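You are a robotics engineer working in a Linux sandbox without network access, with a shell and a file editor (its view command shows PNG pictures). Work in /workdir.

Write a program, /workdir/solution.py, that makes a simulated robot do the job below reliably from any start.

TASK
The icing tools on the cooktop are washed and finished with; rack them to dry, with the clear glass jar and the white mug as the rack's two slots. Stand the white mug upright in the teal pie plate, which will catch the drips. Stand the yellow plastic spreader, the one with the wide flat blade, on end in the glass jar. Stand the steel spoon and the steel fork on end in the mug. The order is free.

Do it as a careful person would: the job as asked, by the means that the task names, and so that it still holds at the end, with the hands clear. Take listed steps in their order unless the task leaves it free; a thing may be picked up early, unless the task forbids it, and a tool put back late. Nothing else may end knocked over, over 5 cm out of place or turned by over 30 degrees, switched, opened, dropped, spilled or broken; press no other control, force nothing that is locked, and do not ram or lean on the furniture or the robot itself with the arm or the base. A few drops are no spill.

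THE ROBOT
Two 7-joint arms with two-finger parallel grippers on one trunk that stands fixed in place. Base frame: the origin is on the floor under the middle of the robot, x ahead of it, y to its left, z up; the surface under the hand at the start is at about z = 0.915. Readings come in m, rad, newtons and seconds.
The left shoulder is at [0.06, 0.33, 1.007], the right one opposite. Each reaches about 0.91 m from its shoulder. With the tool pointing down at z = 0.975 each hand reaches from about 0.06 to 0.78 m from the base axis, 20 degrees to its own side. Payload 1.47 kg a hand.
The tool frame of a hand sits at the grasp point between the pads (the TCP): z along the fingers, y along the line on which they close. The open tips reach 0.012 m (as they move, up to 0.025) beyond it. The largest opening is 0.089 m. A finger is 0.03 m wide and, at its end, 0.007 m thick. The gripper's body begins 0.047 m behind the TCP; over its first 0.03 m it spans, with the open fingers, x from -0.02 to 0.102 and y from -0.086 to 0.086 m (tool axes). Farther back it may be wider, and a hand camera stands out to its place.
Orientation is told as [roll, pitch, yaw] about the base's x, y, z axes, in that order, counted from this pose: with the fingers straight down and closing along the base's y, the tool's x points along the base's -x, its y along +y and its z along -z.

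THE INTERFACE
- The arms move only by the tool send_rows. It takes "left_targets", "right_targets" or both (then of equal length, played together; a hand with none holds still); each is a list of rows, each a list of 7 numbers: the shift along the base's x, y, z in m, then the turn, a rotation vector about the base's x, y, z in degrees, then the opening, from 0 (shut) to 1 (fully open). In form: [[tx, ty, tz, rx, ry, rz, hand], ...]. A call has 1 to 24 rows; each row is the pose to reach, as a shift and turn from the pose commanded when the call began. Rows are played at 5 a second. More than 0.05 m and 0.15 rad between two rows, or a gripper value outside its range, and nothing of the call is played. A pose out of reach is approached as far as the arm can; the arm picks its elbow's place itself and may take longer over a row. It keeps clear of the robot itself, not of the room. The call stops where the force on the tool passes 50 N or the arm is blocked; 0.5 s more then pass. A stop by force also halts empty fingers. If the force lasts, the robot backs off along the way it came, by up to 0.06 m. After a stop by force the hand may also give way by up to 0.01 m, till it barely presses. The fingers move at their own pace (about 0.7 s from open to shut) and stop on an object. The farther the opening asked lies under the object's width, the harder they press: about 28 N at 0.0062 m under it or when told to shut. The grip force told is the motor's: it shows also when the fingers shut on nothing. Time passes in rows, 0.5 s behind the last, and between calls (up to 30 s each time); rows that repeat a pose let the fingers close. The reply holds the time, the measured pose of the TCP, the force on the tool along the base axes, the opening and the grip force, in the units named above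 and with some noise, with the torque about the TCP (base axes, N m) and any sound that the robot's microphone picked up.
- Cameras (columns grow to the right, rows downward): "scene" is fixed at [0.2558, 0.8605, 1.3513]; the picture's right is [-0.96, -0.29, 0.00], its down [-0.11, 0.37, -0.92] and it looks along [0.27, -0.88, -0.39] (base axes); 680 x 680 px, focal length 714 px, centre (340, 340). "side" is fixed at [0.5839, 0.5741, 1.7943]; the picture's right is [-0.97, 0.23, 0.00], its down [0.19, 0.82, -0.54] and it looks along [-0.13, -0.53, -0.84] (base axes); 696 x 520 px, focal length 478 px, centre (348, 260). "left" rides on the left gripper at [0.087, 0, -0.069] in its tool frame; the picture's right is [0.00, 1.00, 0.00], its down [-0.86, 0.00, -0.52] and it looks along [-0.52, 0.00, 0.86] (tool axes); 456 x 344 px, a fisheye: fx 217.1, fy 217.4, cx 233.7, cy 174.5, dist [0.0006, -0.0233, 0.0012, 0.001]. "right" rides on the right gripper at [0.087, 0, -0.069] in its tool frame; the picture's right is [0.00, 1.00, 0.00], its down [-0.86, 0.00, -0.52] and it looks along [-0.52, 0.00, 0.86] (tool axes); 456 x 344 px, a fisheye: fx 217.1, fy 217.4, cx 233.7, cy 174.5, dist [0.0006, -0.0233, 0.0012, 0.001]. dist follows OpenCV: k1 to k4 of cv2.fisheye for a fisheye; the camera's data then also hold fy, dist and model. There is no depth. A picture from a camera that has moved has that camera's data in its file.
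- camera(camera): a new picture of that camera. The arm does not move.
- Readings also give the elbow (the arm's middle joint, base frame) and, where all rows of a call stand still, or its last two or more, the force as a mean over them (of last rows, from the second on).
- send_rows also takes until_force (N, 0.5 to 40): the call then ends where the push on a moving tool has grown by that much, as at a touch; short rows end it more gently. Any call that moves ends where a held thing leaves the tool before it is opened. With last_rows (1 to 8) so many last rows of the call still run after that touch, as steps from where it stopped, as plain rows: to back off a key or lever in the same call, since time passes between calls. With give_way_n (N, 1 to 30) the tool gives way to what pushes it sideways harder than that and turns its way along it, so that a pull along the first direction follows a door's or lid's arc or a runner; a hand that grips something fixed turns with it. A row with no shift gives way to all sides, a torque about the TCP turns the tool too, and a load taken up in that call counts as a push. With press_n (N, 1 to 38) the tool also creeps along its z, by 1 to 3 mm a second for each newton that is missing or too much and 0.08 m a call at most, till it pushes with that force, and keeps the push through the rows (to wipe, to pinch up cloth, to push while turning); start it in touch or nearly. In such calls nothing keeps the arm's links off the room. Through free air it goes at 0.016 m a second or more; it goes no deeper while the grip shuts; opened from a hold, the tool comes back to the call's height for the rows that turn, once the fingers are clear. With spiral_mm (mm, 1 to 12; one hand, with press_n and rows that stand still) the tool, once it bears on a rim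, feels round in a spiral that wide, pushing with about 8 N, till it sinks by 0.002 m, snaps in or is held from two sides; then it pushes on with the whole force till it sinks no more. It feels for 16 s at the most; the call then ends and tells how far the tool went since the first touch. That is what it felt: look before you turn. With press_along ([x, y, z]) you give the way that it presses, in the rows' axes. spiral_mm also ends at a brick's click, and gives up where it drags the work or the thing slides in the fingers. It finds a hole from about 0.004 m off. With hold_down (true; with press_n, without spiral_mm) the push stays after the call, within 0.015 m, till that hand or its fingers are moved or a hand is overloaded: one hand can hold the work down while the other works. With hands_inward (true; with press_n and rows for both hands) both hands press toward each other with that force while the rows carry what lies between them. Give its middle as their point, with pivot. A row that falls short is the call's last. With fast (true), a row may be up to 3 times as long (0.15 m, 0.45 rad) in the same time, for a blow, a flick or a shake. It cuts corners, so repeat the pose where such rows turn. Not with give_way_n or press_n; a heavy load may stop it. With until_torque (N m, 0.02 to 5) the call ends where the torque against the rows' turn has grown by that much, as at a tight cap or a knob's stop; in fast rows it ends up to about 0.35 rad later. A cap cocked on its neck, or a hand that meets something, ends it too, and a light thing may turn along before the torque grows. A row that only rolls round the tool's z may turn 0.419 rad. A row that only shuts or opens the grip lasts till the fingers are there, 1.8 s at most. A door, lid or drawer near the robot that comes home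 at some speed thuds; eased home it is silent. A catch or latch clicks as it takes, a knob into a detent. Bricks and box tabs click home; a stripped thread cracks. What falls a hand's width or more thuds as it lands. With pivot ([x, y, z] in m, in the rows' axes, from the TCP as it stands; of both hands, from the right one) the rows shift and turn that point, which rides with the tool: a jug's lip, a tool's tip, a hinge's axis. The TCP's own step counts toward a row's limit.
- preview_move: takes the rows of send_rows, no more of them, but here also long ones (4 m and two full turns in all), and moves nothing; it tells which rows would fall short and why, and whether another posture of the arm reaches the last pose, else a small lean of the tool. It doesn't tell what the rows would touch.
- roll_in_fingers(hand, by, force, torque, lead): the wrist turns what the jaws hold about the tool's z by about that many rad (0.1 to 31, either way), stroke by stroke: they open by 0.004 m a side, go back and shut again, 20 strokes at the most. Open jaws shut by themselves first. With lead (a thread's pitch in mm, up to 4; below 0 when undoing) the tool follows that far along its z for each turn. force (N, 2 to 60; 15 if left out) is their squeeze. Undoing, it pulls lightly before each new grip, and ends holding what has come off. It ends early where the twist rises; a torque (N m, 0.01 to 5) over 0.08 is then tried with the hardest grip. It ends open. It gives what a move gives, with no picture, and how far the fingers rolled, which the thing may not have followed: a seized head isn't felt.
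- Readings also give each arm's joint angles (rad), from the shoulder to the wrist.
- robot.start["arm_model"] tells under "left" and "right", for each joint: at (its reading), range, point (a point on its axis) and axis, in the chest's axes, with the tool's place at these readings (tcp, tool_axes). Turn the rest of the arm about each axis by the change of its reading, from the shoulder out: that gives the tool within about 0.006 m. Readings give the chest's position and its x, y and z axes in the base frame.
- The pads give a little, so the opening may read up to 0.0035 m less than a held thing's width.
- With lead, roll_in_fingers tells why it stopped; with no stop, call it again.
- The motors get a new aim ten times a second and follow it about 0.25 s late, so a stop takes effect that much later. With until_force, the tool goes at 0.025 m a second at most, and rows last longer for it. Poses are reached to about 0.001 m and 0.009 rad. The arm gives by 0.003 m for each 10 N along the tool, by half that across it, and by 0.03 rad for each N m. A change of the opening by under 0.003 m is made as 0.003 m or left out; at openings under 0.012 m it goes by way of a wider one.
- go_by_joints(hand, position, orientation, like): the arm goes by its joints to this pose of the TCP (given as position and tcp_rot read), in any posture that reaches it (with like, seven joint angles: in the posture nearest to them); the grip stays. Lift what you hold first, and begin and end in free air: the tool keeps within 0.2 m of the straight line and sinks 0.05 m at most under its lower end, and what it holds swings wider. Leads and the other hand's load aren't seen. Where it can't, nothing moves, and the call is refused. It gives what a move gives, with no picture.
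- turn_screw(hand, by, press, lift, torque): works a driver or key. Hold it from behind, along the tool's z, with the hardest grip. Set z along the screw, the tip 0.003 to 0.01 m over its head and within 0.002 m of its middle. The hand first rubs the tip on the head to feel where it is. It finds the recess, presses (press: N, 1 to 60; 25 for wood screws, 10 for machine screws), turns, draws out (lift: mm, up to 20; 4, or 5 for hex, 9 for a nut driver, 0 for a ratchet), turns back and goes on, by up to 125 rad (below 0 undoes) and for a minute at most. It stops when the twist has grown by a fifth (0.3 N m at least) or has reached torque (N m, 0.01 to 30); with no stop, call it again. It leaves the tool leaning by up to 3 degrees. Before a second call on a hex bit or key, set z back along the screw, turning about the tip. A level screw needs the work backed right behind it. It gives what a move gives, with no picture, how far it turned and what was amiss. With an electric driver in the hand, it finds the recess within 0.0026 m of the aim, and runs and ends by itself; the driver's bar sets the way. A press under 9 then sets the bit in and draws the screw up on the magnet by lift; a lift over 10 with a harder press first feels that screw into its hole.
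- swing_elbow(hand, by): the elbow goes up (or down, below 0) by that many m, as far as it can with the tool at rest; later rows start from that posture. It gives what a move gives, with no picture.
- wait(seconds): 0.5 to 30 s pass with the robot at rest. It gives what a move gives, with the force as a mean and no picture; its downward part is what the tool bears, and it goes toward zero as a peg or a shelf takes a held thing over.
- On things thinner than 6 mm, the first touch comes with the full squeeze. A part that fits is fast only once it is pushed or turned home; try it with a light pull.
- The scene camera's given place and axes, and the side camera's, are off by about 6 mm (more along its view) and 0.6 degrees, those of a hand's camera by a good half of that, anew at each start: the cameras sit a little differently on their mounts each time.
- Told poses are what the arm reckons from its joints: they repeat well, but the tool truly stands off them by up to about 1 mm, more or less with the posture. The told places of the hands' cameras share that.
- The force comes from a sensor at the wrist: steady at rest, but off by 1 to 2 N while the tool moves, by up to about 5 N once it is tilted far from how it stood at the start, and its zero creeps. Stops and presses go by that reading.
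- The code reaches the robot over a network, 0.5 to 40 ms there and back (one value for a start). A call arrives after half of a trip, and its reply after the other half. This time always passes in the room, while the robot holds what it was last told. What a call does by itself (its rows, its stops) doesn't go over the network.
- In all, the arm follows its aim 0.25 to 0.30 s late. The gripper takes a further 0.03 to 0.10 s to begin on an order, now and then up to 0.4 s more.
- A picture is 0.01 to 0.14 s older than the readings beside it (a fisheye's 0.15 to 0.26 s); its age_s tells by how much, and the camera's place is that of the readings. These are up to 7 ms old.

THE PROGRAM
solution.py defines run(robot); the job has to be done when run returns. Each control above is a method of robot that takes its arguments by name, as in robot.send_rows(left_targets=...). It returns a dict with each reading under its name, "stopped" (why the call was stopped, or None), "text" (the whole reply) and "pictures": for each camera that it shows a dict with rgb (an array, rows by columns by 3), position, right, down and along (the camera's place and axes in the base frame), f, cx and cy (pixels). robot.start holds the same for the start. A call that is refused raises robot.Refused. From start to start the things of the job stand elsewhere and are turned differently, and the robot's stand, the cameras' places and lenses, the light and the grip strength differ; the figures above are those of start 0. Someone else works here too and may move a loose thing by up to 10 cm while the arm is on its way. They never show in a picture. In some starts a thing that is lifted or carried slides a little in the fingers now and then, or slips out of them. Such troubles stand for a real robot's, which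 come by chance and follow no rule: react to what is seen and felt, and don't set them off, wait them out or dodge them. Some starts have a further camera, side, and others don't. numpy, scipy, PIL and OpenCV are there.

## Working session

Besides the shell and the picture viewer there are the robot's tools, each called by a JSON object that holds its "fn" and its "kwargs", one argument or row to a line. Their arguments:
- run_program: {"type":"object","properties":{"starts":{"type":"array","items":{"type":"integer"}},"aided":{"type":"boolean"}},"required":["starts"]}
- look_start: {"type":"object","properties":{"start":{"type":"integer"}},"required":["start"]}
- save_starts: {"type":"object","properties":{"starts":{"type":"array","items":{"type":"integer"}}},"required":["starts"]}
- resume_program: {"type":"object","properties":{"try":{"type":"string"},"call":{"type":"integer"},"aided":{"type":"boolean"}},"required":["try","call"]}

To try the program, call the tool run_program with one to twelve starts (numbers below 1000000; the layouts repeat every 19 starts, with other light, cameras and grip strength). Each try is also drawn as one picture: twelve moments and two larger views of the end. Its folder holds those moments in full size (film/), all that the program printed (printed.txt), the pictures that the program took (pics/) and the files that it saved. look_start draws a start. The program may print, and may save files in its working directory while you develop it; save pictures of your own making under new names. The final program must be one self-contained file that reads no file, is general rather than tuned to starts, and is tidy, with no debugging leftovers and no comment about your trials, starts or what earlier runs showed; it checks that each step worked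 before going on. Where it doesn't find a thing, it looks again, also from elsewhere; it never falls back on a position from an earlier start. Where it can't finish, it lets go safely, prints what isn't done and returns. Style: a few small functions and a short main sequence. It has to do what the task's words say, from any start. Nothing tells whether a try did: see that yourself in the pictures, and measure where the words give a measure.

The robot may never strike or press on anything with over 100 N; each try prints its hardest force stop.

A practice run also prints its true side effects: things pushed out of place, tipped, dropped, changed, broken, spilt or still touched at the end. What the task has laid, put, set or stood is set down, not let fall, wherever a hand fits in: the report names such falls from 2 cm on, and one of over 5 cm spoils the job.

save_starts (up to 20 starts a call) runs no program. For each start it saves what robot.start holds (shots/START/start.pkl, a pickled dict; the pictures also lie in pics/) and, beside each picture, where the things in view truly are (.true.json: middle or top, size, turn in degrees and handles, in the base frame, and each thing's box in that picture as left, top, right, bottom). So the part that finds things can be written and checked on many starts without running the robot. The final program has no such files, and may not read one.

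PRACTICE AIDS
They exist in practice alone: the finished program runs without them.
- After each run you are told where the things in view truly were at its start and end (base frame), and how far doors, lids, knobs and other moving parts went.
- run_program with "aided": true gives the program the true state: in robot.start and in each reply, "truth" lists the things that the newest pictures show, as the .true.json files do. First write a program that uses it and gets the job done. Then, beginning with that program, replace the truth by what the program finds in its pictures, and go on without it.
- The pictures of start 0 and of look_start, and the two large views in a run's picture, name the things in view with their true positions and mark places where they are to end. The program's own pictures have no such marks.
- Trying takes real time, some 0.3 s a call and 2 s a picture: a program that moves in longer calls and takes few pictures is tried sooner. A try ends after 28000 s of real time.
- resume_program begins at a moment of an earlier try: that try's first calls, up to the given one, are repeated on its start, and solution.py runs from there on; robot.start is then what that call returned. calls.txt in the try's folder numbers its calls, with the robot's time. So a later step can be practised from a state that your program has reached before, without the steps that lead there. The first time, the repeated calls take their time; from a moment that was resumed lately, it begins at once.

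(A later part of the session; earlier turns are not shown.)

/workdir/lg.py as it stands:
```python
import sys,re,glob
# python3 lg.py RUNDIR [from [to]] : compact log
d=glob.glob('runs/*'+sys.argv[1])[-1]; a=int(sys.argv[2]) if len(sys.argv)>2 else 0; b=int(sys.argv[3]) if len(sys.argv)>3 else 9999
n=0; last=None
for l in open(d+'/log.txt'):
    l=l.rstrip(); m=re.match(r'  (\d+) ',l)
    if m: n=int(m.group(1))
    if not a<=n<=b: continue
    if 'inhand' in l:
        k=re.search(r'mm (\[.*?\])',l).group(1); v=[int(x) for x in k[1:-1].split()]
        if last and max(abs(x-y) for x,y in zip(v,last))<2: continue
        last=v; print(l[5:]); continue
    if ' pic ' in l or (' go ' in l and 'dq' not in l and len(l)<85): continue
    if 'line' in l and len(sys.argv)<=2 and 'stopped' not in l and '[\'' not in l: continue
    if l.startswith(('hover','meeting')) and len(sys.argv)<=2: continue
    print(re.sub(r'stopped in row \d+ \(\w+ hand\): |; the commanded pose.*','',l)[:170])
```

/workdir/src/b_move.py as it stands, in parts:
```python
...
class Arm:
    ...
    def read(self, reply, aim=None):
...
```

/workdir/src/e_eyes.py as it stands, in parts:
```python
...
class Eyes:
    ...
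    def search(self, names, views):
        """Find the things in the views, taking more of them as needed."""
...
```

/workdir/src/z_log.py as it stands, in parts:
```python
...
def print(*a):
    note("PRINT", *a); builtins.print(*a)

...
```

{"fn": "run_program", "kwargs": {
  "starts": [13,19,20,21,22,23,24,25],
  "aided": true
}}

```text
start 13: the program ran to its end; ended at 206 s after 129 calls; force stops 0; side effects: none; picture: runs/012_start13/film.png
truly, at the start (base frame, m): mug middle [0.552, -0.332, 0.962], turned -177.0 degrees; pie plate middle [0.46, 0.005, 0.93], turned -90.0 degrees; plastic spreader middle [0.55, 0.191, 0.923], turned -5.0 degrees; cream jar top [0.499, -0.165, 0.919], turned 106.0 degrees; spoon middle [0.819, 0.107, 0.924], turned -115.0 degrees; mug range top [0.57, -0.331, 0.922], turned -177.0 degrees; fork middle [0.481, 0.304, 0.926], turned 170.0 degrees; glass jar middle [0.499, -0.165, 0.982], turned 106.0 degrees; silver mixer whisk middle [0.665, -0.15, 1.076], turned to -0.0 degrees (shut 0.0, open 360.0); mixing bowl middle [0.665, -0.15, 1.026], turned -90.0 degrees; silver mixer head middle [0.73, -0.15, 1.258], turned to -0.0 degrees (shut 0.0, open 50.0); silver mixer speed dial middle [0.77, -0.075, 1.26], turned to 0.0 degrees (shut 0.0, open 120.0)
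truly, at the end (base frame, m): mug middle [0.447, -0.005, 0.966], turned -134.0 degrees; pie plate middle [0.46, 0.005, 0.93], turned -90.0 degrees; plastic spreader middle [0.501, -0.167, 1.009], turned 154.0 degrees; cream jar top [0.498, -0.165, 0.919], turned 106.0 degrees; spoon middle [0.446, -0.004, 1.008], turned 30.0 degrees; mug range top [0.46, 0.008, 0.926], turned -134.0 degrees; fork middle [0.441, -0.011, 1.007], turned 47.0 degrees; glass jar middle [0.498, -0.165, 0.982], turned 106.0 degrees; silver mixer whisk middle [0.665, -0.15, 1.076], turned to -0.0 degrees (shut 0.0, open 360.0); mixing bowl middle [0.665, -0.15, 1.026], turned -90.0 degrees; silver mixer speed dial middle [0.77, -0.075, 1.26], turned to 0.0 degrees (shut 0.0, open 120.0); silver mixer head middle [0.73, -0.15, 1.258], turned to -0.0 degrees (shut 0.0, open 50.0); stand mixer middle [0.72, -0.15, 1.052], turned -90.0 degrees
truly, parts that move: silver mixer whisk turns from 0 (shut) to 360 (open) degrees: -0 at the start, -0 to -0 on the way, -0 at the end; silver mixer head turns from 0 (shut) to 50 (open) degrees: -0 at the start, -0 to -0 on the way, -0 at the end; silver mixer speed dial turns from 0 (shut) to 120 (open) degrees: 0 at the start, 0 to 0 on the way, 0 at the end; front left burner knob turns from 0 (shut) to 270 (open) degrees: 0 at the start, 0 to 0 on the way, 0 at the end; back left burner knob turns from 0 (shut) to 270 (open) degrees: 0 at the start, 0 to 0 on the way, 0 at the end; oven dial turns from 0 (shut) to 280 (open) degrees: 0 at the start, 0 to 0 on the way, 0 at the end; back right burner knob turns from 0 (shut) to 270 (open) degrees: 0 at the start, 0 to 0 on the way, 0 at the end; front right burner knob turns from 0 (shut) to 270 (open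) degrees: 0 at the start, 0 to 0 on the way, 0 at the end

start 19: the program ran to its end; ended at 208 s after 137 calls; force stops 0; side effects: none; picture: runs/012_start19/film.png
truly, at the start (base frame, m): mug middle [0.451, -0.273, 0.962], turned -153.0 degrees; pie plate middle [0.46, 0.055, 0.93], turned -90.0 degrees; plastic spreader middle [0.663, 0.081, 0.923], turned 177.0 degrees; cream jar top [0.445, -0.109, 0.919], turned -170.0 degrees; spoon middle [0.699, 0.312, 0.924], turned -99.0 degrees; mug range top [0.467, -0.265, 0.922], turned -153.0 degrees; fork middle [0.556, 0.33, 0.926], turned 41.0 degrees; glass jar middle [0.445, -0.109, 0.982], turned -170.0 degrees; silver mixer whisk middle [0.665, -0.1, 1.076], turned to -0.0 degrees (shut 0.0, open 360.0); mixing bowl middle [0.665, -0.1, 1.026], turned -90.0 degrees; silver mixer head middle [0.73, -0.1, 1.258], turned to -0.0 degrees (shut 0.0, open 50.0); silver mixer speed dial middle [0.77, -0.025, 1.26], turned to 0.0 degrees (shut 0.0, open 120.0)
truly, at the end (base frame, m): mug middle [0.446, 0.057, 0.966], turned 164.0 degrees; pie plate middle [0.46, 0.055, 0.93], turned -90.0 degrees; plastic spreader middle [0.445, -0.109, 1.009], turned -17.0 degrees; cream jar top [0.445, -0.11, 0.919], turned -170.0 degrees; spoon middle [0.469, 0.024, 1.004], turned 105.0 degrees; mug range top [0.463, 0.052, 0.926], turned 164.0 degrees; fork middle [0.475, 0.028, 1.007], turned 119.0 degrees; glass jar middle [0.445, -0.11, 0.982], turned -170.0 degrees; silver mixer whisk middle [0.665, -0.1, 1.076], turned to -0.0 degrees (shut 0.0, open 360.0); mixing bowl middle [0.665, -0.1, 1.026], turned -90.0 degrees; silver mixer head middle [0.73, -0.1, 1.258], turned to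 -0.0 degrees (shut 0.0, open 50.0)
truly, parts that move: silver mixer whisk turns from 0 (shut) to 360 (open) degrees: -0 at the start, -0 to -0 on the way, -0 at the end; silver mixer head turns from 0 (shut) to 50 (open) degrees: -0 at the start, -0 to -0 on the way, -0 at the end; silver mixer speed dial turns from 0 (shut) to 120 (open) degrees: 0 at the start, 0 to 0 on the way, 0 at the end; front left burner knob turns from 0 (shut) to 270 (open) degrees: 0 at the start, 0 to 0 on the way, 0 at the end; back left burner knob turns from 0 (shut) to 270 (open) degrees: 0 at the start, 0 to 0 on the way, 0 at the end; front right burner knob turns from 0 (shut) to 270 (open) degrees: 0 at the start, 0 to 0 on the way, 0 at the end; oven dial turns from 0 (shut) to 280 (open) degrees: 0 at the start, 0 to 0 on the way, 0 at the end; back right burner knob turns from 0 (shut) to 270 (open) degrees: 0 at the start, 0 to 0 on the way, 0 at the end
With the mug: the mug is not between the fingers.

start 20: the program ran to its end; ended at 18 s after 11 calls; force stops 0; side effects: none; picture: runs/012_start20/film.png
truly, at the start (base frame, m): mug middle [0.677, -0.301, 0.962], turned 173.0 degrees; pie plate middle [0.489, -0.006, 0.93], turned -169.0 degrees; plastic spreader middle [0.62, 0.163, 0.923], turned 6.0 degrees; cream jar top [0.5, -0.155, 0.919], turned -90.0 degrees; spoon middle [0.861, 0.253, 0.924], turned -7.0 degrees; mug range top [0.695, -0.303, 0.922], turned 173.0 degrees; fork middle [0.642, 0.353, 0.926], turned 152.0 degrees; glass jar middle [0.5, -0.155, 0.982], turned -90.0 degrees; silver mixer whisk middle [0.715, -0.1, 1.076], turned to -0.0 degrees (shut 0.0, open 360.0); mixing bowl middle [0.715, -0.1, 1.026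], turned -90.0 degrees; silver mixer head middle [0.78, -0.1, 1.258], turned to -0.0 degrees (shut 0.0, open 50.0)
truly, at the end (base frame, m): mug middle [0.677, -0.301, 0.962], turned 173.0 degrees; pie plate middle [0.489, -0.006, 0.93], turned -169.0 degrees; plastic spreader middle [0.62, 0.163, 0.923], turned 6.0 degrees; cream jar top [0.5, -0.155, 0.919], turned -90.0 degrees; spoon middle [0.861, 0.253, 0.924], turned -7.0 degrees; mug range top [0.695, -0.303, 0.922], turned 173.0 degrees; fork middle [0.642, 0.353, 0.926], turned 152.0 degrees; glass jar middle [0.5, -0.155, 0.982], turned -90.0 degrees; silver mixer whisk middle [0.715, -0.1, 1.076], turned to -0.0 degrees (shut 0.0, open 360.0); mixing bowl middle [0.715, -0.1, 1.026], turned -90.0 degrees; back left burner knob middle [1.009, 0.345, 1.095], turned to 0.0 degrees (shut 0.0, open 270.0); front left burner knob middle [1.009, 0.25, 1.095], turned to 0.0 degrees (shut 0.0, open 270.0); silver mixer head middle [0.78, -0.1, 1.258], turned to -0.0 degrees (shut 0.0, open 50.0); silver mixer speed dial middle [0.82, -0.025, 1.26], turned to 0.0 degrees (shut 0.0, open 120.0); stand mixer middle [0.77, -0.1, 1.052], turned -90.0 degrees
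truly, parts that move: silver mixer whisk turns from 0 (shut) to 360 (open) degrees: -0 at the start, -0 to -0 on the way, -0 at the end; silver mixer head turns from 0 (shut) to 50 (open) degrees: -0 at the start, -0 to -0 on the way, -0 at the end; silver mixer speed dial turns from 0 (shut) to 120 (open) degrees: 0 at the start, 0 to 0 on the way, 0 at the end; front left burner knob turns from 0 (shut) to 270 (open) degrees: 0 at the start, 0 to 0 on the way, 0 at the end; back left burner knob turns from 0 (shut) to 270 (open) degrees: 0 at the start, 0 to 0 on the way, 0 at the end
Stopped: the right arm finds no clear way.
Not done: the mug is not seen standing in the plate.
Not done: the spreader is not seen standing in the jar.
Not done: the fork is not seen standing in the mug.
Not done: the spoon is not seen standing in the mug.

start 21: the program ran to its end; ended at 434 s after 269 calls; force stops 0; side effects: none; picture: runs/012_start21/film.png
truly, at the start (base frame, m): mug middle [0.578, -0.247, 0.962], turned 135.0 degrees; pie plate middle [0.56, 0.105, 0.93], turned -90.0 degrees; plastic spreader middle [0.84, 0.33, 0.923], turned -138.0 degrees; cream jar top [0.553, -0.058, 0.919], turned 146.0 degrees; spoon middle [0.766, 0.096, 0.924], turned 180.0 degrees; mug range top [0.591, -0.26, 0.922], turned 135.0 degrees; fork middle [0.628, 0.35, 0.926], turned 33.0 degrees; glass jar middle [0.553, -0.058, 0.982], turned 146.0 degrees; silver mixer whisk middle [0.765, -0.05, 1.076], turned to -0.0 degrees (shut 0.0, open 360.0); mixing bowl middle [0.765, -0.05, 1.026], turned -90.0 degrees
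truly, at the end (base frame, m): mug middle [0.553, 0.093, 0.966], turned -130.0 degrees; pie plate middle [0.56, 0.105, 0.93], turned -90.0 degrees; plastic spreader middle [0.552, -0.057, 1.009], turned 141.0 degrees; cream jar top [0.552, -0.059, 0.919], turned 146.0 degrees; spoon middle [0.573, 0.089, 1.009], turned 127.0 degrees; mug range top [0.565, 0.107, 0.926], turned -130.0 degrees; fork middle [0.583, 0.088, 1.007], turned 136.0 degrees; glass jar middle [0.552, -0.059, 0.982], turned 146.0 degrees; silver mixer whisk middle [0.765, -0.05, 1.076], turned to -0.0 degrees (shut 0.0, open 360.0); mixing bowl middle [0.765, -0.05, 1.026], turned -90.0 degrees; silver mixer head middle [0.83, -0.05, 1.258], turned to -0.0 degrees (shut 0.0, open 50.0); silver mixer speed dial middle [0.87, 0.025, 1.26], turned to 0.0 degrees (shut 0.0, open 120.0)
truly, parts that move: silver mixer whisk turns from 0 (shut) to 360 (open) degrees: -0 at the start, -0 to -0 on the way, -0 at the end; silver mixer head turns from 0 (shut) to 50 (open) degrees: -0 at the start, -0 to -0 on the way, -0 at the end; silver mixer speed dial turns from 0 (shut) to 120 (open) degrees: 0 at the start, 0 to 0 on the way, 0 at the end; back left burner knob turns from 0 (shut) to 270 (open) degrees: 0 at the start, 0 to 0 on the way, 0 at the end; front left burner knob turns from 0 (shut) to 270 (open) degrees: 0 at the start, 0 to 0 on the way, 0 at the end; oven dial turns from 0 (shut) to 280 (open) degrees: 0 at the start, 0 to 0 on the way, 0 at the end; back right burner knob turns from 0 (shut) to 270 (open) degrees: 0 at the start, 0 to 0 on the way, 0 at the end; front right burner knob turns from 0 (shut) to 270 (open) degrees: 0 at the start, 0 to 0 on the way, 0 at the end
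With the spreader: the spreader is not between the fingers.
With the spoon: the fingers met something on their way to the spoon.
With the spoon: the fingers met something on their way to the spoon.
With the spoon: the fingers met something on their way to the spoon.
With the spoon: the fingers met something on their way to the spoon.
With the spoon: the spoon is not between the fingers.
With the spoon: the spoon slipped out.
With the spoon: the spoon is not to be found.

start 22: the program ran to its end; ended at 337 s after 224 calls; force stops 0; side effects: mug range was dropped, not set down; mug was let fall 5 cm into its place; picture: runs/012_start22/film.png
truly, at the start (base frame, m): mug middle [0.46, -0.358, 0.962], turned -179.0 degrees; pie plate middle [0.36, 0.005, 0.93], turned -90.0 degrees; plastic spreader middle [0.6, 0.201, 0.923], turned 71.0 degrees; cream jar top [0.386, -0.182, 0.919], turned 152.0 degrees; spoon middle [0.752, 0.111, 0.924], turned 94.0 degrees; mug range top [0.478, -0.358, 0.922], turned -179.0 degrees; fork middle [0.426, 0.239, 0.926], turned 26.0 degrees; glass jar middle [0.386, -0.182, 0.982], turned 152.0 degrees; silver mixer whisk middle [0.565, -0.15, 1.076], turned to -0.0 degrees (shut 0.0, open 360.0); mixing bowl middle [0.565, -0.15, 1.026], turned -90.0 degrees; silver mixer head middle [0.63, -0.15, 1.258], turned to -0.0 degrees (shut 0.0, open 50.0); silver mixer speed dial middle [0.67, -0.075, 1.26], turned to 0.0 degrees (shut 0.0, open 120.0); stand mixer middle [0.62, -0.15, 1.052], turned -90.0 degrees
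truly, at the end (base frame, m): mug middle [0.363, 0.033, 0.966], turned 142.0 degrees; pie plate middle [0.36, 0.005, 0.93], turned -90.0 degrees; plastic spreader middle [0.385, -0.183, 1.009], turned 48.0 degrees; cream jar top [0.386, -0.182, 0.919], turned 152.0 degrees; spoon middle [0.362, -0.003, 1.004], turned 68.0 degrees; mug range top [0.377, 0.022, 0.926], turned 142.0 degrees; fork middle [0.376, -0.004, 1.007], turned 91.0 degrees; glass jar middle [0.386, -0.182, 0.982], turned 152.0 degrees; silver mixer whisk middle [0.565, -0.15, 1.076], turned to -0.0 degrees (shut 0.0, open 360.0); silver mixer head middle [0.63, -0.15, 1.258], turned to -0.0 degrees (shut 0.0, open 50.0); mixing bowl middle [0.565, -0.15, 1.026], turned -90.0 degrees; silver mixer speed dial middle [0.67, -0.075, 1.26], turned to 0.0 degrees (shut 0.0, open 120.0)
truly, parts that move: silver mixer whisk turns from 0 (shut) to 360 (open) degrees: -0 at the start, -0 to -0 on the way, -0 at the end; silver mixer head turns from 0 (shut) to 50 (open) degrees: -0 at the start, -0 to -0 on the way, -0 at the end; silver mixer speed dial turns from 0 (shut) to 120 (open) degrees: 0 at the start, 0 to 0 on the way, 0 at the end; front left burner knob turns from 0 (shut) to 270 (open) degrees: 0 at the start, 0 to 0 on the way, 0 at the end; back left burner knob turns from 0 (shut) to 270 (open) degrees: 0 at the start, 0 to 0 on the way, 0 at the end; front right burner knob turns from 0 (shut) to 270 (open) degrees: 0 at the start, 0 to 0 on the way, 0 at the end; oven dial turns from 0 (shut) to 280 (open) degrees: 0 at the start, 0 to 0 on the way, 0 at the end; back right burner knob turns from 0 (shut) to 270 (open) degrees: 0 at the start, 0 to 0 on the way, 0 at the end
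With the mug: the mug does not go into the plate.
With the mug: the mug does not go into the plate.
With the mug: the mug does not go into the plate.
With the right hand: the mug does not come to rest on the cooktop.
With the mug: the mug does not go into the plate.
With the mug: the mug slipped out.

start 23: the program ran to its end; ended at 207 s after 138 calls; force stops 0; side effects: none; picture: runs/012_start23/film.png
truly, at the start (base frame, m): mug middle [0.551, -0.305, 0.962], turned -178.0 degrees; pie plate middle [0.56, 0.005, 0.93], turned -90.0 degrees; plastic spreader middle [0.608, 0.227, 0.923], turned 173.0 degrees; cream jar top [0.581, -0.151, 0.919], turned 169.0 degrees; spoon middle [0.836, 0.139, 0.924], turned 52.0 degrees; mug range top [0.569, -0.304, 0.922], turned -178.0 degrees; fork middle [0.558, 0.314, 0.926], turned -178.0 degrees; glass jar middle [0.581, -0.151, 0.982], turned 169.0 degrees; silver mixer whisk middle [0.765, -0.15, 1.076], turned to -0.0 degrees (shut 0.0, open 360.0); mixing bowl middle [0.765, -0.15, 1.026], turned -90.0 degrees
truly, at the end (base frame, m): mug middle [0.556, -0.012, 0.966], turned -123.0 degrees; pie plate middle [0.56, 0.005, 0.93], turned -90.0 degrees; plastic spreader middle [0.583, -0.15, 1.009], turned 160.0 degrees; cream jar top [0.581, -0.153, 0.919], turned 170.0 degrees; spoon middle [0.575, -0.019, 1.005], turned 109.0 degrees; mug range top [0.565, 0.003, 0.926], turned -123.0 degrees; fork middle [0.56, -0.023, 1.007], turned 75.0 degrees; glass jar middle [0.581, -0.153, 0.982], turned 170.0 degrees; silver mixer whisk middle [0.765, -0.15, 1.076], turned to -0.0 degrees (shut 0.0, open 360.0); mixing bowl middle [0.765, -0.15, 1.026], turned -90.0 degrees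; silver mixer head middle [0.83, -0.15, 1.258], turned to -0.0 degrees (shut 0.0, open 50.0)
truly, parts that move: silver mixer whisk turns from 0 (shut) to 360 (open) degrees: -0 at the start, -0 to -0 on the way, -0 at the end; silver mixer head turns from 0 (shut) to 50 (open) degrees: -0 at the start, -0 to -0 on the way, -0 at the end; silver mixer speed dial turns from 0 (shut) to 120 (open) degrees: 0 at the start, 0 to 0 on the way, 0 at the end; front left burner knob turns from 0 (shut) to 270 (open) degrees: 0 at the start, 0 to 0 on the way, 0 at the end; back left burner knob turns from 0 (shut) to 270 (open) degrees: 0 at the start, 0 to 0 on the way, 0 at the end; back right burner knob turns from 0 (shut) to 270 (open) degrees: 0 at the start, 0 to 0 on the way, 0 at the end; front right burner knob turns from 0 (shut) to 270 (open) degrees: 0 at the start, 0 to 0 on the way, 0 at the end; oven door turns from 0 (shut) to 88 (open) degrees: -0 at the start, -0 to -0 on the way, -0 at the end
With the mug: the mug is not between the fingers.

start 24: the program ran to its end; ended at 218 s after 140 calls; force stops 0; side effects: none; picture: runs/012_start24/film.png
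truly, at the start (base frame, m): mug middle [0.422, -0.337, 0.962], turned 112.0 degrees; pie plate middle [0.45, -0.024, 0.93], turned 92.0 degrees; plastic spreader middle [0.5, 0.17, 0.923], turned 0.0 degrees; cream jar top [0.494, -0.169, 0.919], turned 83.0 degrees; spoon middle [0.811, 0.115, 0.924], turned -4.0 degrees; fork middle [0.546, 0.326, 0.926], turned -23.0 degrees; glass jar middle [0.494, -0.169, 0.982], turned 83.0 degrees; silver mixer whisk middle [0.665, -0.15, 1.076], turned to -0.0 degrees (shut 0.0, open 360.0); mixing bowl middle [0.665, -0.15, 1.026], turned -90.0 degrees; silver mixer head middle [0.73, -0.15, 1.258], turned to -0.0 degrees (shut 0.0, open 50.0); silver mixer speed dial middle [0.77, -0.075, 1.26], turned to 0.0 degrees (shut 0.0, open 120.0)
truly, at the end (base frame, m): mug middle [0.453, -0.011, 0.966], turned 97.0 degrees; pie plate middle [0.45, -0.024, 0.93], turned 92.0 degrees; plastic spreader middle [0.496, -0.171, 1.009], turned -77.0 degrees; cream jar top [0.492, -0.172, 0.919], turned 83.0 degrees; spoon middle [0.474, -0.04, 1.008], turned 153.0 degrees; mug range top [0.455, -0.029, 0.926], turned 97.0 degrees; fork middle [0.479, -0.039, 1.007], turned 157.0 degrees; silver mixer whisk middle [0.665, -0.15, 1.076], turned to -0.0 degrees (shut 0.0, open 360.0); mixing bowl middle [0.665, -0.15, 1.026], turned -90.0 degrees; glass jar middle [0.492, -0.172, 0.982], turned 83.0 degrees; silver mixer head middle [0.73, -0.15, 1.258], turned to -0.0 degrees (shut 0.0, open 50.0); silver mixer speed dial middle [0.77, -0.075, 1.26], turned to 0.0 degrees (shut 0.0, open 120.0); stand mixer middle [0.72, -0.15, 1.052], turned -90.0 degrees
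truly, parts that move: silver mixer whisk turns from 0 (shut) to 360 (open) degrees: -0 at the start, -0 to -0 on the way, -0 at the end; silver mixer head turns from 0 (shut) to 50 (open) degrees: -0 at the start, -0 to -0 on the way, -0 at the end; silver mixer speed dial turns from 0 (shut) to 120 (open) degrees: 0 at the start, 0 to 0 on the way, 0 at the end; front left burner knob turns from 0 (shut) to 270 (open) degrees: 0 at the start, 0 to 0 on the way, 0 at the end; back left burner knob turns from 0 (shut) to 270 (open) degrees: 0 at the start, 0 to 0 on the way, 0 at the end; oven dial turns from 0 (shut) to 280 (open) degrees: 0 at the start, 0 to 0 on the way, 0 at the end; back right burner knob turns from 0 (shut) to 270 (open) degrees: 0 at the start, 0 to 0 on the way, 0 at the end; front right burner knob turns from 0 (shut) to 270 (open) degrees: 0 at the start, 0 to 0 on the way, 0 at the end
With the spoon: the spoon slipped out.

start 25: the program ran to its end; ended at 258 s after 161 calls; force stops 0; side effects: none; picture: runs/012_start25/film.png
truly, at the start (base frame, m): mug middle [0.65, -0.302, 0.962], turned 13.0 degrees; pie plate middle [0.51, 0.055, 0.93], turned -90.0 degrees; plastic spreader middle [0.63, 0.241, 0.923], turned 179.0 degrees; cream jar top [0.551, -0.142, 0.919], turned 79.0 degrees; spoon middle [0.82, 0.143, 0.924], turned 139.0 degrees; mug range top [0.633, -0.306, 0.922], turned 13.0 degrees; fork middle [0.48, 0.328, 0.926], turned 168.0 degrees; glass jar middle [0.551, -0.142, 0.982], turned 79.0 degrees
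truly, at the end (base frame, m): mug middle [0.522, 0.067, 0.966], turned 60.0 degrees; pie plate middle [0.51, 0.055, 0.93], turned -90.0 degrees; plastic spreader middle [0.552, -0.142, 1.009], turned 150.0 degrees; cream jar top [0.551, -0.144, 0.919], turned 79.0 degrees; spoon middle [0.529, 0.036, 1.008], turned 133.0 degrees; mug range top [0.513, 0.051, 0.926], turned 60.0 degrees; fork middle [0.529, 0.031, 1.007], turned 128.0 degrees; glass jar middle [0.551, -0.144, 0.982], turned 79.0 degrees; silver mixer whisk middle [0.715, -0.1, 1.076], turned to -0.0 degrees (shut 0.0, open 360.0); mixing bowl middle [0.715, -0.1, 1.026], turned -90.0 degrees; silver mixer head middle [0.78, -0.1, 1.258], turned to -0.0 degrees (shut 0.0, open 50.0); silver mixer speed dial middle [0.82, -0.025, 1.26], turned to 0.0 degrees (shut 0.0, open 120.0); stand mixer middle [0.77, -0.1, 1.052], turned -90.0 degrees
truly, parts that move: silver mixer whisk turns from 0 (shut) to 360 (open) degrees: -0 at the start, -0 to -0 on the way, -0 at the end; silver mixer head turns from 0 (shut) to 50 (open) degrees: -0 at the start, -0 to -0 on the way, -0 at the end; silver mixer speed dial turns from 0 (shut) to 120 (open) degrees: 0 at the start, 0 to 0 on the way, 0 at the end; front left burner knob turns from 0 (shut) to 270 (open) degrees: 0 at the start, 0 to 0 on the way, 0 at the end; back left burner knob turns from 0 (shut) to 270 (open) degrees: 0 at the start, 0 to 0 on the way, 0 at the end; oven dial turns from 0 (shut) to 280 (open) degrees: 0 at the start, 0 to 0 on the way, 0 at the end; front right burner knob turns from 0 (shut) to 270 (open) degrees: 0 at the start, 0 to 0 on the way, 0 at the end; back right burner knob turns from 0 (shut) to 270 (open) degrees: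 0 at the start, 0 to 0 on the way, 0 at the end
With the fork: the fork is not between the fingers.
```

```bash
cd /workdir; python3 lg.py 012_start20 0 20; echo ------; python3 lg.py 012_start22 18 135 | cut -c1-140 | grep -v "^hover" | head -120
```

```text
cooktop 2.8916903 (np.float64(0.7160000000000005), np.float64(-0.09799999999999942))
hover right clear 0.059 cost -5.00 total -4.10 [-0.63 -0.77  0.65  2.2   0.58  1.01  1.16] 1
hover left clear 0.049 cost -5.00 total -4.38 [ 0.13  0.43 -0.34  1.12  0.63  1.58 -1.28] 1
hover right clear 0.062 cost -4.93 total -4.75 [-0.23 -0.77  0.67  2.29  0.48  0.8   0.44] 1
hover left clear 0.032 cost -4.79 total -4.15 [ 0.2   0.41 -0.33  1.15  0.25  1.44  2.11] 1
PRINT Stopped: the right arm finds no clear way.
PRINT Not done: the mug is not seen standing in the plate.
PRINT Not done: the spreader is not seen standing in the jar.
PRINT Not done: the fork is not seen standing in the mug.
PRINT Not done: the spoon is not seen standing in the mug.
------
  20 [47.4] line r [ 0.459 -0.327  1.095] F [0.2, 0.3, -0.2] gap 0.0449
follow mug 0.44 [-0.     0.001  0.   ]
  22 [48.2] line r [ 0.46  -0.326  1.095] F [0.2, 0.1, 0.0] gap 0.0449
  23 [52.8] line r [ 0.459 -0.326  0.995] F [0.1, 0.3, 0.1] gap 0.0449
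follow mug 0.36 [0.001 0.    0.   ]
  25 [54.4] line r [ 0.459 -0.326  0.996] F [0.4, -0.2, 0.8] gap 0.0077
  26 [55.3] line r [ 0.458 -0.326  1.015] F [0.1, 0.3, -3.0] gap 0.0077
 inhand mug off(tool) mm [ 0  2 -1] tilt 2 yaw -179.0 z [0.932, 1.031]
  27 [56.9] line r [ 0.459 -0.326  1.095] F [0.4, 0.2, -3.3] gap 0.0077
 inhand mug off(tool) mm [1 0 7] tilt 2 yaw -116.0 z [1.008, 1.107]
follow plate 0.19 [-0.     0.002  0.   ]
  32 [62.5] line r [0.326 0.003 1.1  ] F [0.0, 0.4, -3.0] gap 0.0071
  33 [66.9] line r [0.326 0.004 1.012] F [0.3, 0.1, -2.4] gap 0.0071  TOUCH
 inhand mug off(tool) mm [ 1  1 12] tilt 1 yaw -116.0 z [0.919, 1.015]
lower mug True 0.013
  34 [68.5] line r [0.326 0.003 1.099] F [0.2, 0.2, -3.2] gap 0.0071
 inhand mug off(tool) mm [ 1  0 15] tilt 2 yaw -116.0 z [1.002, 1.101]
follow plate 0.18 [ 0.001 -0.     0.   ]
  38 [71.7] line r [ 0.353 -0.031  1.1  ] F [-0.2, 0.1, -3.0] gap 0.0071
  39 [76.1] line r [ 0.353 -0.031  1.014] F [-0.1, 0.2, -1.7] gap 0.0071  TOUCH
lower mug True 0.014
  40 [77.8] line r [ 0.353 -0.031  1.099] F [0.3, 0.3, -3.0] gap 0.0071
follow plate 0.17 [-0.001 -0.001  0.   ]
  44 [79.7] line r [ 0.346 -0.029  1.1  ] F [0.2, 0.2, -3.0] gap 0.0071
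  45 [84.1] line r [ 0.346 -0.029  1.014] F [0.1, -0.1, -1.5] gap 0.0071  TOUCH
lower mug True 0.014
  46 [85.7] line r [ 0.345 -0.03   1.099] F [0.1, 0.2, -3.3] gap 0.0071
  47 [86.4] line l [0.266 0.227 1.231] F [-2.2, 0.1, -1.1] gap 0.0887
  48 [87.2] line r [ 0.344 -0.029  1.099] F [0.4, 0.1, -3.1] gap 0.0071
STEP mug
follow plate 0.17 [0. 0. 0.]
  51 [88.1] line r [ 0.344 -0.029  1.099] F [0.3, 0.1, -3.1] gap 0.0071
  52 [92.5] line r [ 0.345 -0.029  1.014] F [-0.2, 0.1, -1.7] gap 0.0071  TOUCH
lower mug True 0.014
  53 [94.1] line r [ 0.345 -0.029  1.099] F [0.1, 0.3, -3.2] gap 0.0071
follow plate 0.19 [-0. -0.  0.]
  56 [95.0] line r [ 0.345 -0.029  1.099] F [0.2, 0.3, -3.1] gap 0.0071
  57 [99.4] line r [ 0.344 -0.029  1.014] F [0.3, 0.4, -1.8] gap 0.0071  TOUCH
lower mug True 0.015
  58 [101.0] line r [ 0.345 -0.03   1.099] F [0.1, 0.1, -3.0] gap 0.0071
follow plate 0.18 [-0.001  0.001  0.   ]
  62 [103.3] line r [ 0.366 -0.033  1.1  ] F [0.3, -0.2, -2.9] gap 0.0071
  63 [107.8] line r [ 0.367 -0.033  1.014] F [0.1, 0.1, -1.8] gap 0.0071  TOUCH
 inhand mug off(tool) mm [ 1  0 13] tilt 0 yaw -20.0 z [0.919, 1.014]
lower mug True 0.014
  64 [109.5] line r [ 0.365 -0.034  1.1  ] F [0.3, 0.5, -3.0] gap 0.0071
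 inhand mug off(tool) mm [ 0  1 15] tilt 2 yaw -20.0 z [1.002, 1.1]
  65 [110.2] line l [0.266 0.227 1.231] F [-1.9, -0.4, -0.7] gap 0.0887
  66 [111.0] line r [ 0.365 -0.033  1.1  ] F [0.3, 0.2, -3.0] gap 0.0071
STEP mug
follow plate 0.17 [ 0.002 -0.     0.   ]
  70 [112.9] line r [ 0.376 -0.032  1.1  ] F [0.4, 0.2, -2.9] gap 0.0071
  71 [117.2] line r [ 0.376 -0.032  1.014] F [0.2, -0.1, -1.8] gap 0.0071  TOUCH
lower mug True 0.015
  72 [118.8] line r [ 0.375 -0.032  1.1  ] F [0.4, 0.2, -3.0] gap 0.0071
follow plate 0.17 [0.    0.003 0.   ]
  75 [119.7] line r [ 0.375 -0.029  1.1  ] F [0.3, 0.1, -2.8] gap 0.0071
  76 [124.2] line r [ 0.376 -0.028  1.014] F [0.2, 0.1, -1.7] gap 0.0071  TOUCH
lower mug True 0.015
  77 [125.7] line r [ 0.375 -0.029  1.1  ] F [0.2, 0.1, -3.1] gap 0.0071
follow plate 0.19 [-0.001 -0.001  0.   ]
  81 [128.3] line r [ 0.346 -0.027  1.1  ] F [0.0, 0.0, -3.2] gap 0.0071
  82 [132.8] line r [ 0.346 -0.026  1.014] F [0.1, 0.2, -2.0] gap 0.0071  TOUCH
 inhand mug off(tool) mm [ 1  0 13] tilt 0 yaw -56.0 z [0.919, 1.014]
lower mug True 0.014
  83 [134.3] line r [ 0.346 -0.027  1.099] F [0.4, 0.0, -3.1] gap 0.0071
  84 [135.1] line l [0.266 0.227 1.231] F [-2.0, -0.7, -1.1] gap 0.0887
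  85 [135.8] line r [ 0.346 -0.027  1.099] F [0.2, 0.0, -3.1] gap 0.0071
 inhand mug off(tool) mm [ 1  1 15] tilt 25 yaw -60.0 z [1.142, 1.279]
 inhand mug off(tool) mm [-1  0 21] tilt 18 yaw -25.0 z [1.088, 1.206]
  89 [148.2] line r [ 0.62  -0.356  1.018] F [0.5, -0.1, -2.0] gap 0.0071  TOUCH
lower mug True 0.022
PRINT With the right hand: the mug does not come to rest on the cooktop.
STEP mug
 inhand mug off(tool) mm [-3  1 21] tilt 134 yaw -174.0 z [1.792, 1.944]
  93 [158.2] go r [0.392 0.025 1.101] F [0.1, 0.0, -2.8] gap 0.0071 dq 0.12
 inhand mug off(tool) mm [-1  1 33] tilt 3 yaw 100.0 z [0.984, 1.086]
follow plate 0.29 [-0.001  0.002  0.   ]
  96 [159.1] line r [0.39  0.027 1.102] F [0.2, 0.1, -3.0] gap 0.0071
  97 [162.7] line r [0.391 0.026 1.033] F [0.1, -0.1, -2.7] gap 0.0071  TOUCH
lower mug True 0.034
  98 [164.9] line r [0.392 0.028 1.098] F [0.1, -0.1, -3.3] gap 0.0071
follow plate 0.21 [-0.    -0.001  0.   ]
  102 [167.4] line r [ 0.397 -0.003  1.099] F [0.0, -0.2, -2.9] gap 0.0071
  103 [171.0] line r [ 0.397 -0.002  1.033] F [0.2, -0.2, -2.9] gap 0.0071  TOUCH
lower mug True 0.034
  104 [172.4] line r [ 0.398 -0.003  1.1  ] F [0.1, -0.2, -3.2] gap 0.0071
follow plate 0.20 [ 0.002 -0.002  0.   ]
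  108 [174.5] line r [ 0.394 -0.018  1.1  ] F [0.1, -0.1, -3.0] gap 0.0071
  109 [178.1] line r [ 0.394 -0.018  1.033] F [0.1, -0.3, -2.5] gap 0.0071  TOUCH
lower mug True 0.033
  110 [179.4] line r [ 0.393 -0.019  1.099] F [0.1, -0.3, -3.2] gap 0.0071
  111 [180.2] line l [0.267 0.227 1.231] F [-2.1, -0.5, -0.8] gap 0.0887
  112 [180.9] line r [ 0.393 -0.019  1.1  ] F [0.0, -0.2, -3.0] gap 0.0071
STEP mug
follow plate 0.18 [-0.001  0.001  0.   ]
  116 [183.3] line r [ 0.375 -0.03   1.1  ] F [0.2, -0.3, -2.8] gap 0.0071
  117 [186.8] line r [ 0.375 -0.031  1.033] F [0.0, -0.2, -2.5] gap 0.0071  TOUCH
lower mug True 0.033
  118 [188.2] line r [ 0.374 -0.031  1.1  ] F [-0.2, -0.2, -2.9] gap 0.0071
follow plate 0.19 [0.002 0.001 0.   ]
      ERR plate [ 5. -1.  0.]
  122 [190.6] line r [ 0.394 -0.016  1.1  ] F [0.0, -0.3, -2.9] gap 0.0071
  123 [194.1] line r [ 0.395 -0.017  1.033] F [-0.2, -0.4, -2.3] gap 0.0071  TOUCH
lower mug True 0.033
  124 [195.5] line r [ 0.394 -0.017  1.1  ] F [0.1, -0.3, -3.1] gap 0.0071
  125 [198.3] go r [0.377 0.038 1.101] F [0.1, -0.3, 0.0] gap 0.0  stopped (right hand): the held thing left the tool
 inhand mug off(tool) mm [ -4  19 102] tilt 0 yaw 142.0 z [0.919, 1.014]
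PRINT With the mug: the mug slipped out.
  126 [199.0] line l [0.267 0.227 1.231] F [-1.6, -0.6, -0.5] gap 0.0887
  127 [200.6] line r [0.377 0.038 1.101] F [0.1, -0.3, 0.1] gap 0.0299
STEP mug
find mug 2 0.16 [0.374 0.019 0.915]
      ERR mug [-0.  5.  0.]
follow plate 0.10 [-0.004  0.001  0.   ]
follow mug 0.34 [0.005 0.004 0.   ]
STEP spreader
```

```bash
cd /workdir && cat > slides.py <<'E'
import glob,re,sys
for d in sorted(glob.glob('runs/'+sys.argv[1]+'*')):
    try: L=open(d+'/log.txt').read().split('\n')
    except: continue
    out=[]; last={}; prev=''; n=0
    for l in L:
        m=re.match(r'  (\d+) ',l)
        if m: n=int(m.group(1)); prev=l
        if 'inhand' in l:
            name=l.split()[1]; v=[int(x) for x in re.search(r'mm \[(.*?)\]',l).group(1).split()]
            gap=re.search(r'gap (\S+)',prev); gap=float(gap.group(1)) if gap else None
            if gap is None: continue
            if gap>.03: continue
            key=(name,prev.split()[3] if len(prev.split())>3 else '')
            o=last.get(key,[0,0,0])
            if max(abs(a-b) for a,b in zip(v,o))>=5: out.append('%d:%s%s%s'%(n,name[:3],v,'OUT' if gap<.0012 else '')); last[key]=v
        if l.startswith('STEP'): last={}
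    print(d[5:],' '.join(out)[:330].replace(', ',','))
E
python3 slides.py '0[01][0-9]' | grep -v ' $' | head -70
```

```text
005_start21 87:mug[5,3,1]
005_start28 61:spr[-1,1,7]
006_start40 133:spo[5,3,-10] 151:spo[3,-2,-6]
006_start41 113:for[-5,0,-5] 146:spr[0,-1,5]
006_start42 36:spr[1,-2,20] 81:spr[5,9,89]OUT 101:spo[3,-4,-5] 145:spr[2,-1,5]
006_start43 47:spr[0,1,10] 54:spr[-1,-1,6] 61:spr[1,-1,-2] 82:spo[-11,1,17] 111:for[-6,-1,-3] 133:spo[-2,-1,-5]
006_start47 83:spo[3,-4,-5]
006_start49 217:for[-5,-1,-1]
007_start7 142:spo[3,-5,-4]
010_start13 49:spr[-3,1,5] 100:for[-5,0,0] 124:for[-5,0,-1] 187:spo[2,4,-5] 200:spo[3,4,-5]
010_start14 37:mug[-1,3,6] 76:spr[9,-1,-1] 82:spr[-1,0,1] 129:for[-7,1,-1] 133:for[-7,0,-1] 157:for[-13,0,1] 179:for[-17,0,72]OUT 197:for[-5,1,4] 203:for[-6,0,-1] 207:for[-7,1,0] 269:for[-5,0,6] 278:for[-5,0,4] 306:spo[-16,-22,5]OUT
010_start16 36:mug[0,0,6] 67:spr[5,-2,-4] 72:spr[1,1,6] 129:for[-7,1,0] 133:for[-7,0,0] 151:for[-13,1,0] 168:for[-3,0,5] 179:for[-6,0,3] 186:for[-8,1,2] 226:for[-5,0,3]
010_start17 87:for[18,-5,88]OUT 127:spo[5,5,-4]
010_start18 368:spo[0,5,-6] 532:mug[2,-2,5] 565:mug[1,-2,6]
010_start8 112:spo[1,3,-5]
011_start13 48:spr[0,0,20]OUT 63:spr[-6,1,2] 66:spr[-9,0,13] 74:spr[-10,0,7] 78:spr[-6,1,-6] 145:spo[2,4,-5]
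011_start14 26:mug[-1,1,7]
011_start16 27:mug[-1,1,7]
011_start18 78:spr[1,2,5] 84:spr[1,-1,-1] 124:spo[2,5,-6]
011_start30 57:spr[-4,0,5] 58:spr[-1,0,12] 66:spr[-1,2,6] 71:spr[-4,-2,-3] 133:spo[-12,2,17]OUT
011_start8 109:spo[2,3,-5]
012_start13 110:spo[5,4,-3]
012_start21 93:spr[4,-1,5] 94:spr[9,-1,9] 99:spr[3,-2,0] 177:spo[2,3,-6] 199:spo[1,0,1] 201:spo[-91,-24,76]OUT
012_start22 29:mug[1,0,7] 33:mug[1,1,12] 51:mug[1,1,15] 67:mug[1,1,14] 87:mug[-1,0,21] 90:mug[-1,0,21] 93:mug[-1,1,33] 113:mug[-1,1,33] 125:mug[-4,19,102]OUT 149:spr[5,0,3] 161:spr[0,0,9] 165:spr[1,0,2] 206:spo[1,-4,-5]
012_start23 119:spo[3,-3,-6]
012_start24 23:mug[-1,2,6] 67:spr[6,-1,4] 105:spo[-10,0,17]OUT
```

```bash
cd /workdir && python3 lg.py 012_start21 130 270 | cut -c1-140 | grep -v "^hover" | head -120
```

```text
  131 [214.4] line l [0.732 0.128 1.027] F [0.4, -0.1, -0.3] gap 0.0547
follow spoon 0.39 [0.001 0.001 0.   ]
  133 [215.2] line l [0.733 0.13  1.027] F [0.3, 0.1, 0.1] gap 0.0547
  134 [219.0] line l [0.754 0.117 0.958] F [0.4, -0.2, 0.3] gap 0.0547  TOUCH
follow spoon 0.32 [-0.     0.001  0.   ]
PRINT With the spoon: the fingers met something on their way to the spoon.
  136 [220.3] line l [0.732 0.13  1.027] F [0.4, 0.2, -0.4] gap 0.0547
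  137 [221.0] line r [ 0.466 -0.205  1.202] F [-0.1, -0.5, -0.6] gap 0.0301
STEP spoon
follow spoon 0.30 [-0.001  0.001  0.   ]
  140 [223.0] line l [0.729 0.13  1.028] F [0.8, 0.1, 0.4] gap 0.0547
  141 [227.0] line l [0.752 0.117 0.958] F [0.4, -0.1, 0.4] gap 0.0547  TOUCH
follow spoon 0.29 [ 0.001 -0.001  0.   ]
PRINT With the spoon: the fingers met something on their way to the spoon.
  143 [228.3] line l [0.729 0.13  1.027] F [0.3, 0.2, 0.0] gap 0.0547
  144 [229.0] line r [ 0.466 -0.205  1.202] F [-0.2, -0.3, -0.4] gap 0.0301
STEP spoon
follow spoon 0.31 [-0.001  0.     0.   ]
  146 [230.2] line l [0.73  0.13  1.027] F [0.1, 0.0, -0.1] gap 0.0547
  147 [234.2] line l [0.752 0.117 0.955] F [0.2, 0.3, -1.0] gap 0.0547  TOUCH
follow spoon 0.30 [-0.001  0.003  0.   ]
PRINT With the spoon: the fingers met something on their way to the spoon.
  149 [235.7] line l [0.73  0.129 1.029] F [0.4, -0.3, 0.2] gap 0.0547
  150 [236.4] line r [ 0.466 -0.205  1.202] F [-0.3, 0.0, -0.5] gap 0.0301
STEP spoon
follow spoon 0.31 [0.002 0.    0.   ]
  152 [237.6] line l [0.731 0.132 1.029] F [0.4, -0.2, -0.1] gap 0.0547
  153 [241.7] line l [0.755 0.12  0.956] F [0.1, 0.3, -0.6] gap 0.0547  TOUCH
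      MOVED spoon [0.766, 0.099, 0.924] -> [0.768, 0.105, 0.924] yaw 179.0 179.0 tilt 17 [0.909, 0.939]
follow spoon 0.33 [0.001 0.006 0.   ]
PRINT With the spoon: the fingers met something on their way to the spoon.
  155 [243.0] line l [0.73  0.132 1.028] F [0.2, 0.0, -0.2] gap 0.0547
  156 [243.7] line r [ 0.466 -0.205  1.202] F [-0.1, -0.2, -0.5] gap 0.0301
STEP spoon
follow spoon 0.27 [ 0.001 -0.003  0.   ]
  160 [250.4] line l [0.749 0.128 1.032] F [0.6, 0.1, -0.3] gap 0.0547
  161 [254.5] line l [0.762 0.12  0.944] F [0.5, 0.0, -0.2] gap 0.0547
follow spoon -0.01 [ 0. -0.  0.]
PRINT With the spoon: the spoon is not between the fingers.
  163 [256.0] line l [0.749 0.128 1.032] F [0.5, 0.1, -0.5] gap 0.0547
  164 [256.8] line r [ 0.466 -0.205  1.202] F [0.0, -0.2, -0.2] gap 0.0301
STEP spoon
find spoon 2 0.23 [0.769 0.105 0.915]
  171 [270.8] line l [0.728 0.124 1.027] F [0.5, -0.1, 0.0] gap 0.0448
follow spoon 0.38 [-0.  0.  0.]
  173 [271.6] line l [0.727 0.124 1.027] F [0.5, 0.1, -0.1] gap 0.0448
  174 [275.6] line l [0.756 0.116 0.946] F [0.4, 0.3, 0.3] gap 0.0448
follow spoon 0.36 [-0.001  0.002  0.   ]
  176 [277.3] line l [0.756 0.116 0.946] F [1.2, 0.0, 1.5] gap 0.0029
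      MOVED spoon [0.768, 0.105, 0.924] -> [0.767, 0.108, 0.929] yaw 179.0 172.0 tilt 96 [0.9, 0.959]
  177 [278.3] line l [0.756 0.115 0.964] F [0.6, -0.1, -0.8] gap 0.0029
 inhand spoon off(tool) mm [ 2  3 -6] tilt 95 yaw 172.0 z [0.919, 0.977]
  178 [279.7] line l [0.727 0.124 1.027] F [0.4, 0.0, -0.7] gap 0.0029
  181 [287.8] line l [0.656 0.286 0.946] F [-0.2, -0.3, 0.2] gap 0.0029  TOUCH
 inhand spoon off(tool) mm [ 2  4 -4] tilt 94 yaw -71.0 z [0.9, 0.958]
lower spoon True 0.000
  182 [289.1] line l [0.656 0.286 0.946] F [0.0, 0.1, -0.1] gap 0.0281
      MOVED spoon [0.658, 0.3, 0.929] -> [0.66, 0.299, 0.924] yaw -71.0 -62.0 tilt 17 [0.909, 0.939]
      ERR spoon [ -3.  -5. -18.]
  183 [290.4] line l [0.656 0.286 1.026] F [0.1, 0.3, -0.5] gap 0.0281
  186 [298.3] line l [0.645 0.357 1.028] F [0.7, 0.1, -0.1] gap 0.04
follow spoon -0.22 [-0.003 -0.     0.   ]
find spoon 2 0.36 [0.658 0.3   0.915]
follow spoon 0.37 [ 0.002 -0.     0.   ]
  195 [313.2] line l [0.633 0.352 1.028] F [0.7, 0.1, -0.1] gap 0.04
  196 [317.2] line l [0.647 0.325 0.945] F [0.8, 0.2, 0.0] gap 0.04
follow spoon 0.27 [-0.     0.002  0.   ]
  198 [318.8] line l [0.647 0.325 0.945] F [0.8, 0.1, 0.1] gap 0.0095
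  199 [319.7] line l [0.646 0.325 0.965] F [1.0, 0.1, -0.9] gap 0.0095
 inhand spoon off(tool) mm [1 0 1] tilt 17 yaw -61.0 z [0.929, 0.959]
  200 [321.0] line l [0.633 0.352 1.027] F [0.8, 0.1, -0.8] gap 0.0095
  201 [323.6] go l [0.643 0.33  1.058] F [-0.2, 0.1, 0.4] gap 0.0 dq 0.82 stopped (left hand): the held thing left the tool
 inhand spoon off(tool) mm [-91 -24  76] tilt 179 yaw -24.0 z [0.914, 0.933]
PRINT With the spoon: the spoon slipped out.
  202 [325.1] line l [0.643 0.331 1.057] F [0.6, 0.1, -0.2] gap 0.0301
  203 [325.8] line r [ 0.466 -0.205  1.202] F [-0.1, -0.3, -0.4] gap 0.0301
STEP spoon
find spoon 2 0.04 [0.619 0.336 0.915]
find spoon 3 0.08 [0.622 0.334 0.915]
find spoon 4 0.03 [ 0.641 -0.16   0.915]
find spoon 5 0.06 [0.62  0.336 0.915]
find spoon 6 0.06 [0.62  0.336 0.915]
find spoon 7 0.03 [0.618 0.338 0.915]
find spoon 8 0.03 [0.618 0.338 0.915]
find spoon 9 0.05 [0.619 0.337 0.915]
  227 [376.2] go r [ 0.285 -0.157  1.266] F [-0.4, 0.0, -0.6] gap 0.0301 dq 0.33
find spoon 10 0.05 [0.619 0.337 0.915]
PRINT With the spoon: the spoon is not to be found.
  231 [381.9] line l [0.595 0.389 1.118] F [0.7, 0.3, -0.4] gap 0.0301
  232 [382.6] line r [ 0.733 -0.255  1.199] F [0.1, 0.1, -0.6] gap 0.0301
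follow plate 0.08 [ 0.002 -0.003  0.   ]
follow mug 0.19 [-0.     0.005 -0.   ]
standing spreader 0.33
standing fork 0.25
STEP spoon
find spoon 2 0.16 [0.625 0.334 0.915]
  246 [405.1] line l [0.573 0.361 1.027] F [1.2, 0.3, 0.1] gap 0.04
follow spoon 0.21 [0.001 0.    0.   ]
  248 [405.8] line l [0.573 0.359 1.027] F [0.9, 0.1, -0.1] gap 0.04
  249 [409.8] line l [0.6   0.346 0.945] F [0.9, 0.2, 0.1] gap 0.04
follow spoon 0.16 [ 0.003 -0.002  0.   ]
  251 [411.4] line l [0.6   0.346 0.945] F [0.9, 0.2, -0.1] gap 0.0095
  252 [412.3] line l [0.6   0.346 0.965] F [0.9, 0.5, -0.7] gap 0.0095
 inhand spoon off(tool) mm [ 0  1 -1] tilt 177 yaw -25.0 z [0.932, 0.958]
  253 [413.6] line l [0.572 0.359 1.027] F [1.0, 0.3, -0.9] gap 0.0095
follow mug 0.22 [-0.003 -0.002 -0.   ]
  258 [420.0] line l [0.565 0.103 1.168] F [1.4, 0.3, -0.7] gap 0.0095
 inhand spoon off(tool) mm [ 2  0 -1] tilt 100 yaw 122.0 z [1.042, 1.231]
  259 [425.1] line l [0.559 0.112 1.067] F [0.9, 0.2, -0.6] gap 0.0095  TOUCH
lower spoon True 0.018
follow mug 0.30 [ 0.002 -0.002  0.   ]
  262 [426.5] line l [0.559 0.112 1.068] F [0.9, 0.0, 0.0] gap 0.0252
      MOVED spoon [0.566, 0.102, 1.035] -> [0.573, 0.089, 1.009] yaw 123.0 127.0 tilt 125 [0.926, 1.092]
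  263 [428.2] line l [0.53  0.156 1.154] F [1.1, 0.2, -0.1] gap 0.0252
standing spoon 0.36
follow plate 0.05 [-0.002 -0.003  0.   ]
follow mug 0.20 [-0.001  0.004 -0.   ]
standing spreader 0.36
standing fork 0.18
standing spoon 0.23
```

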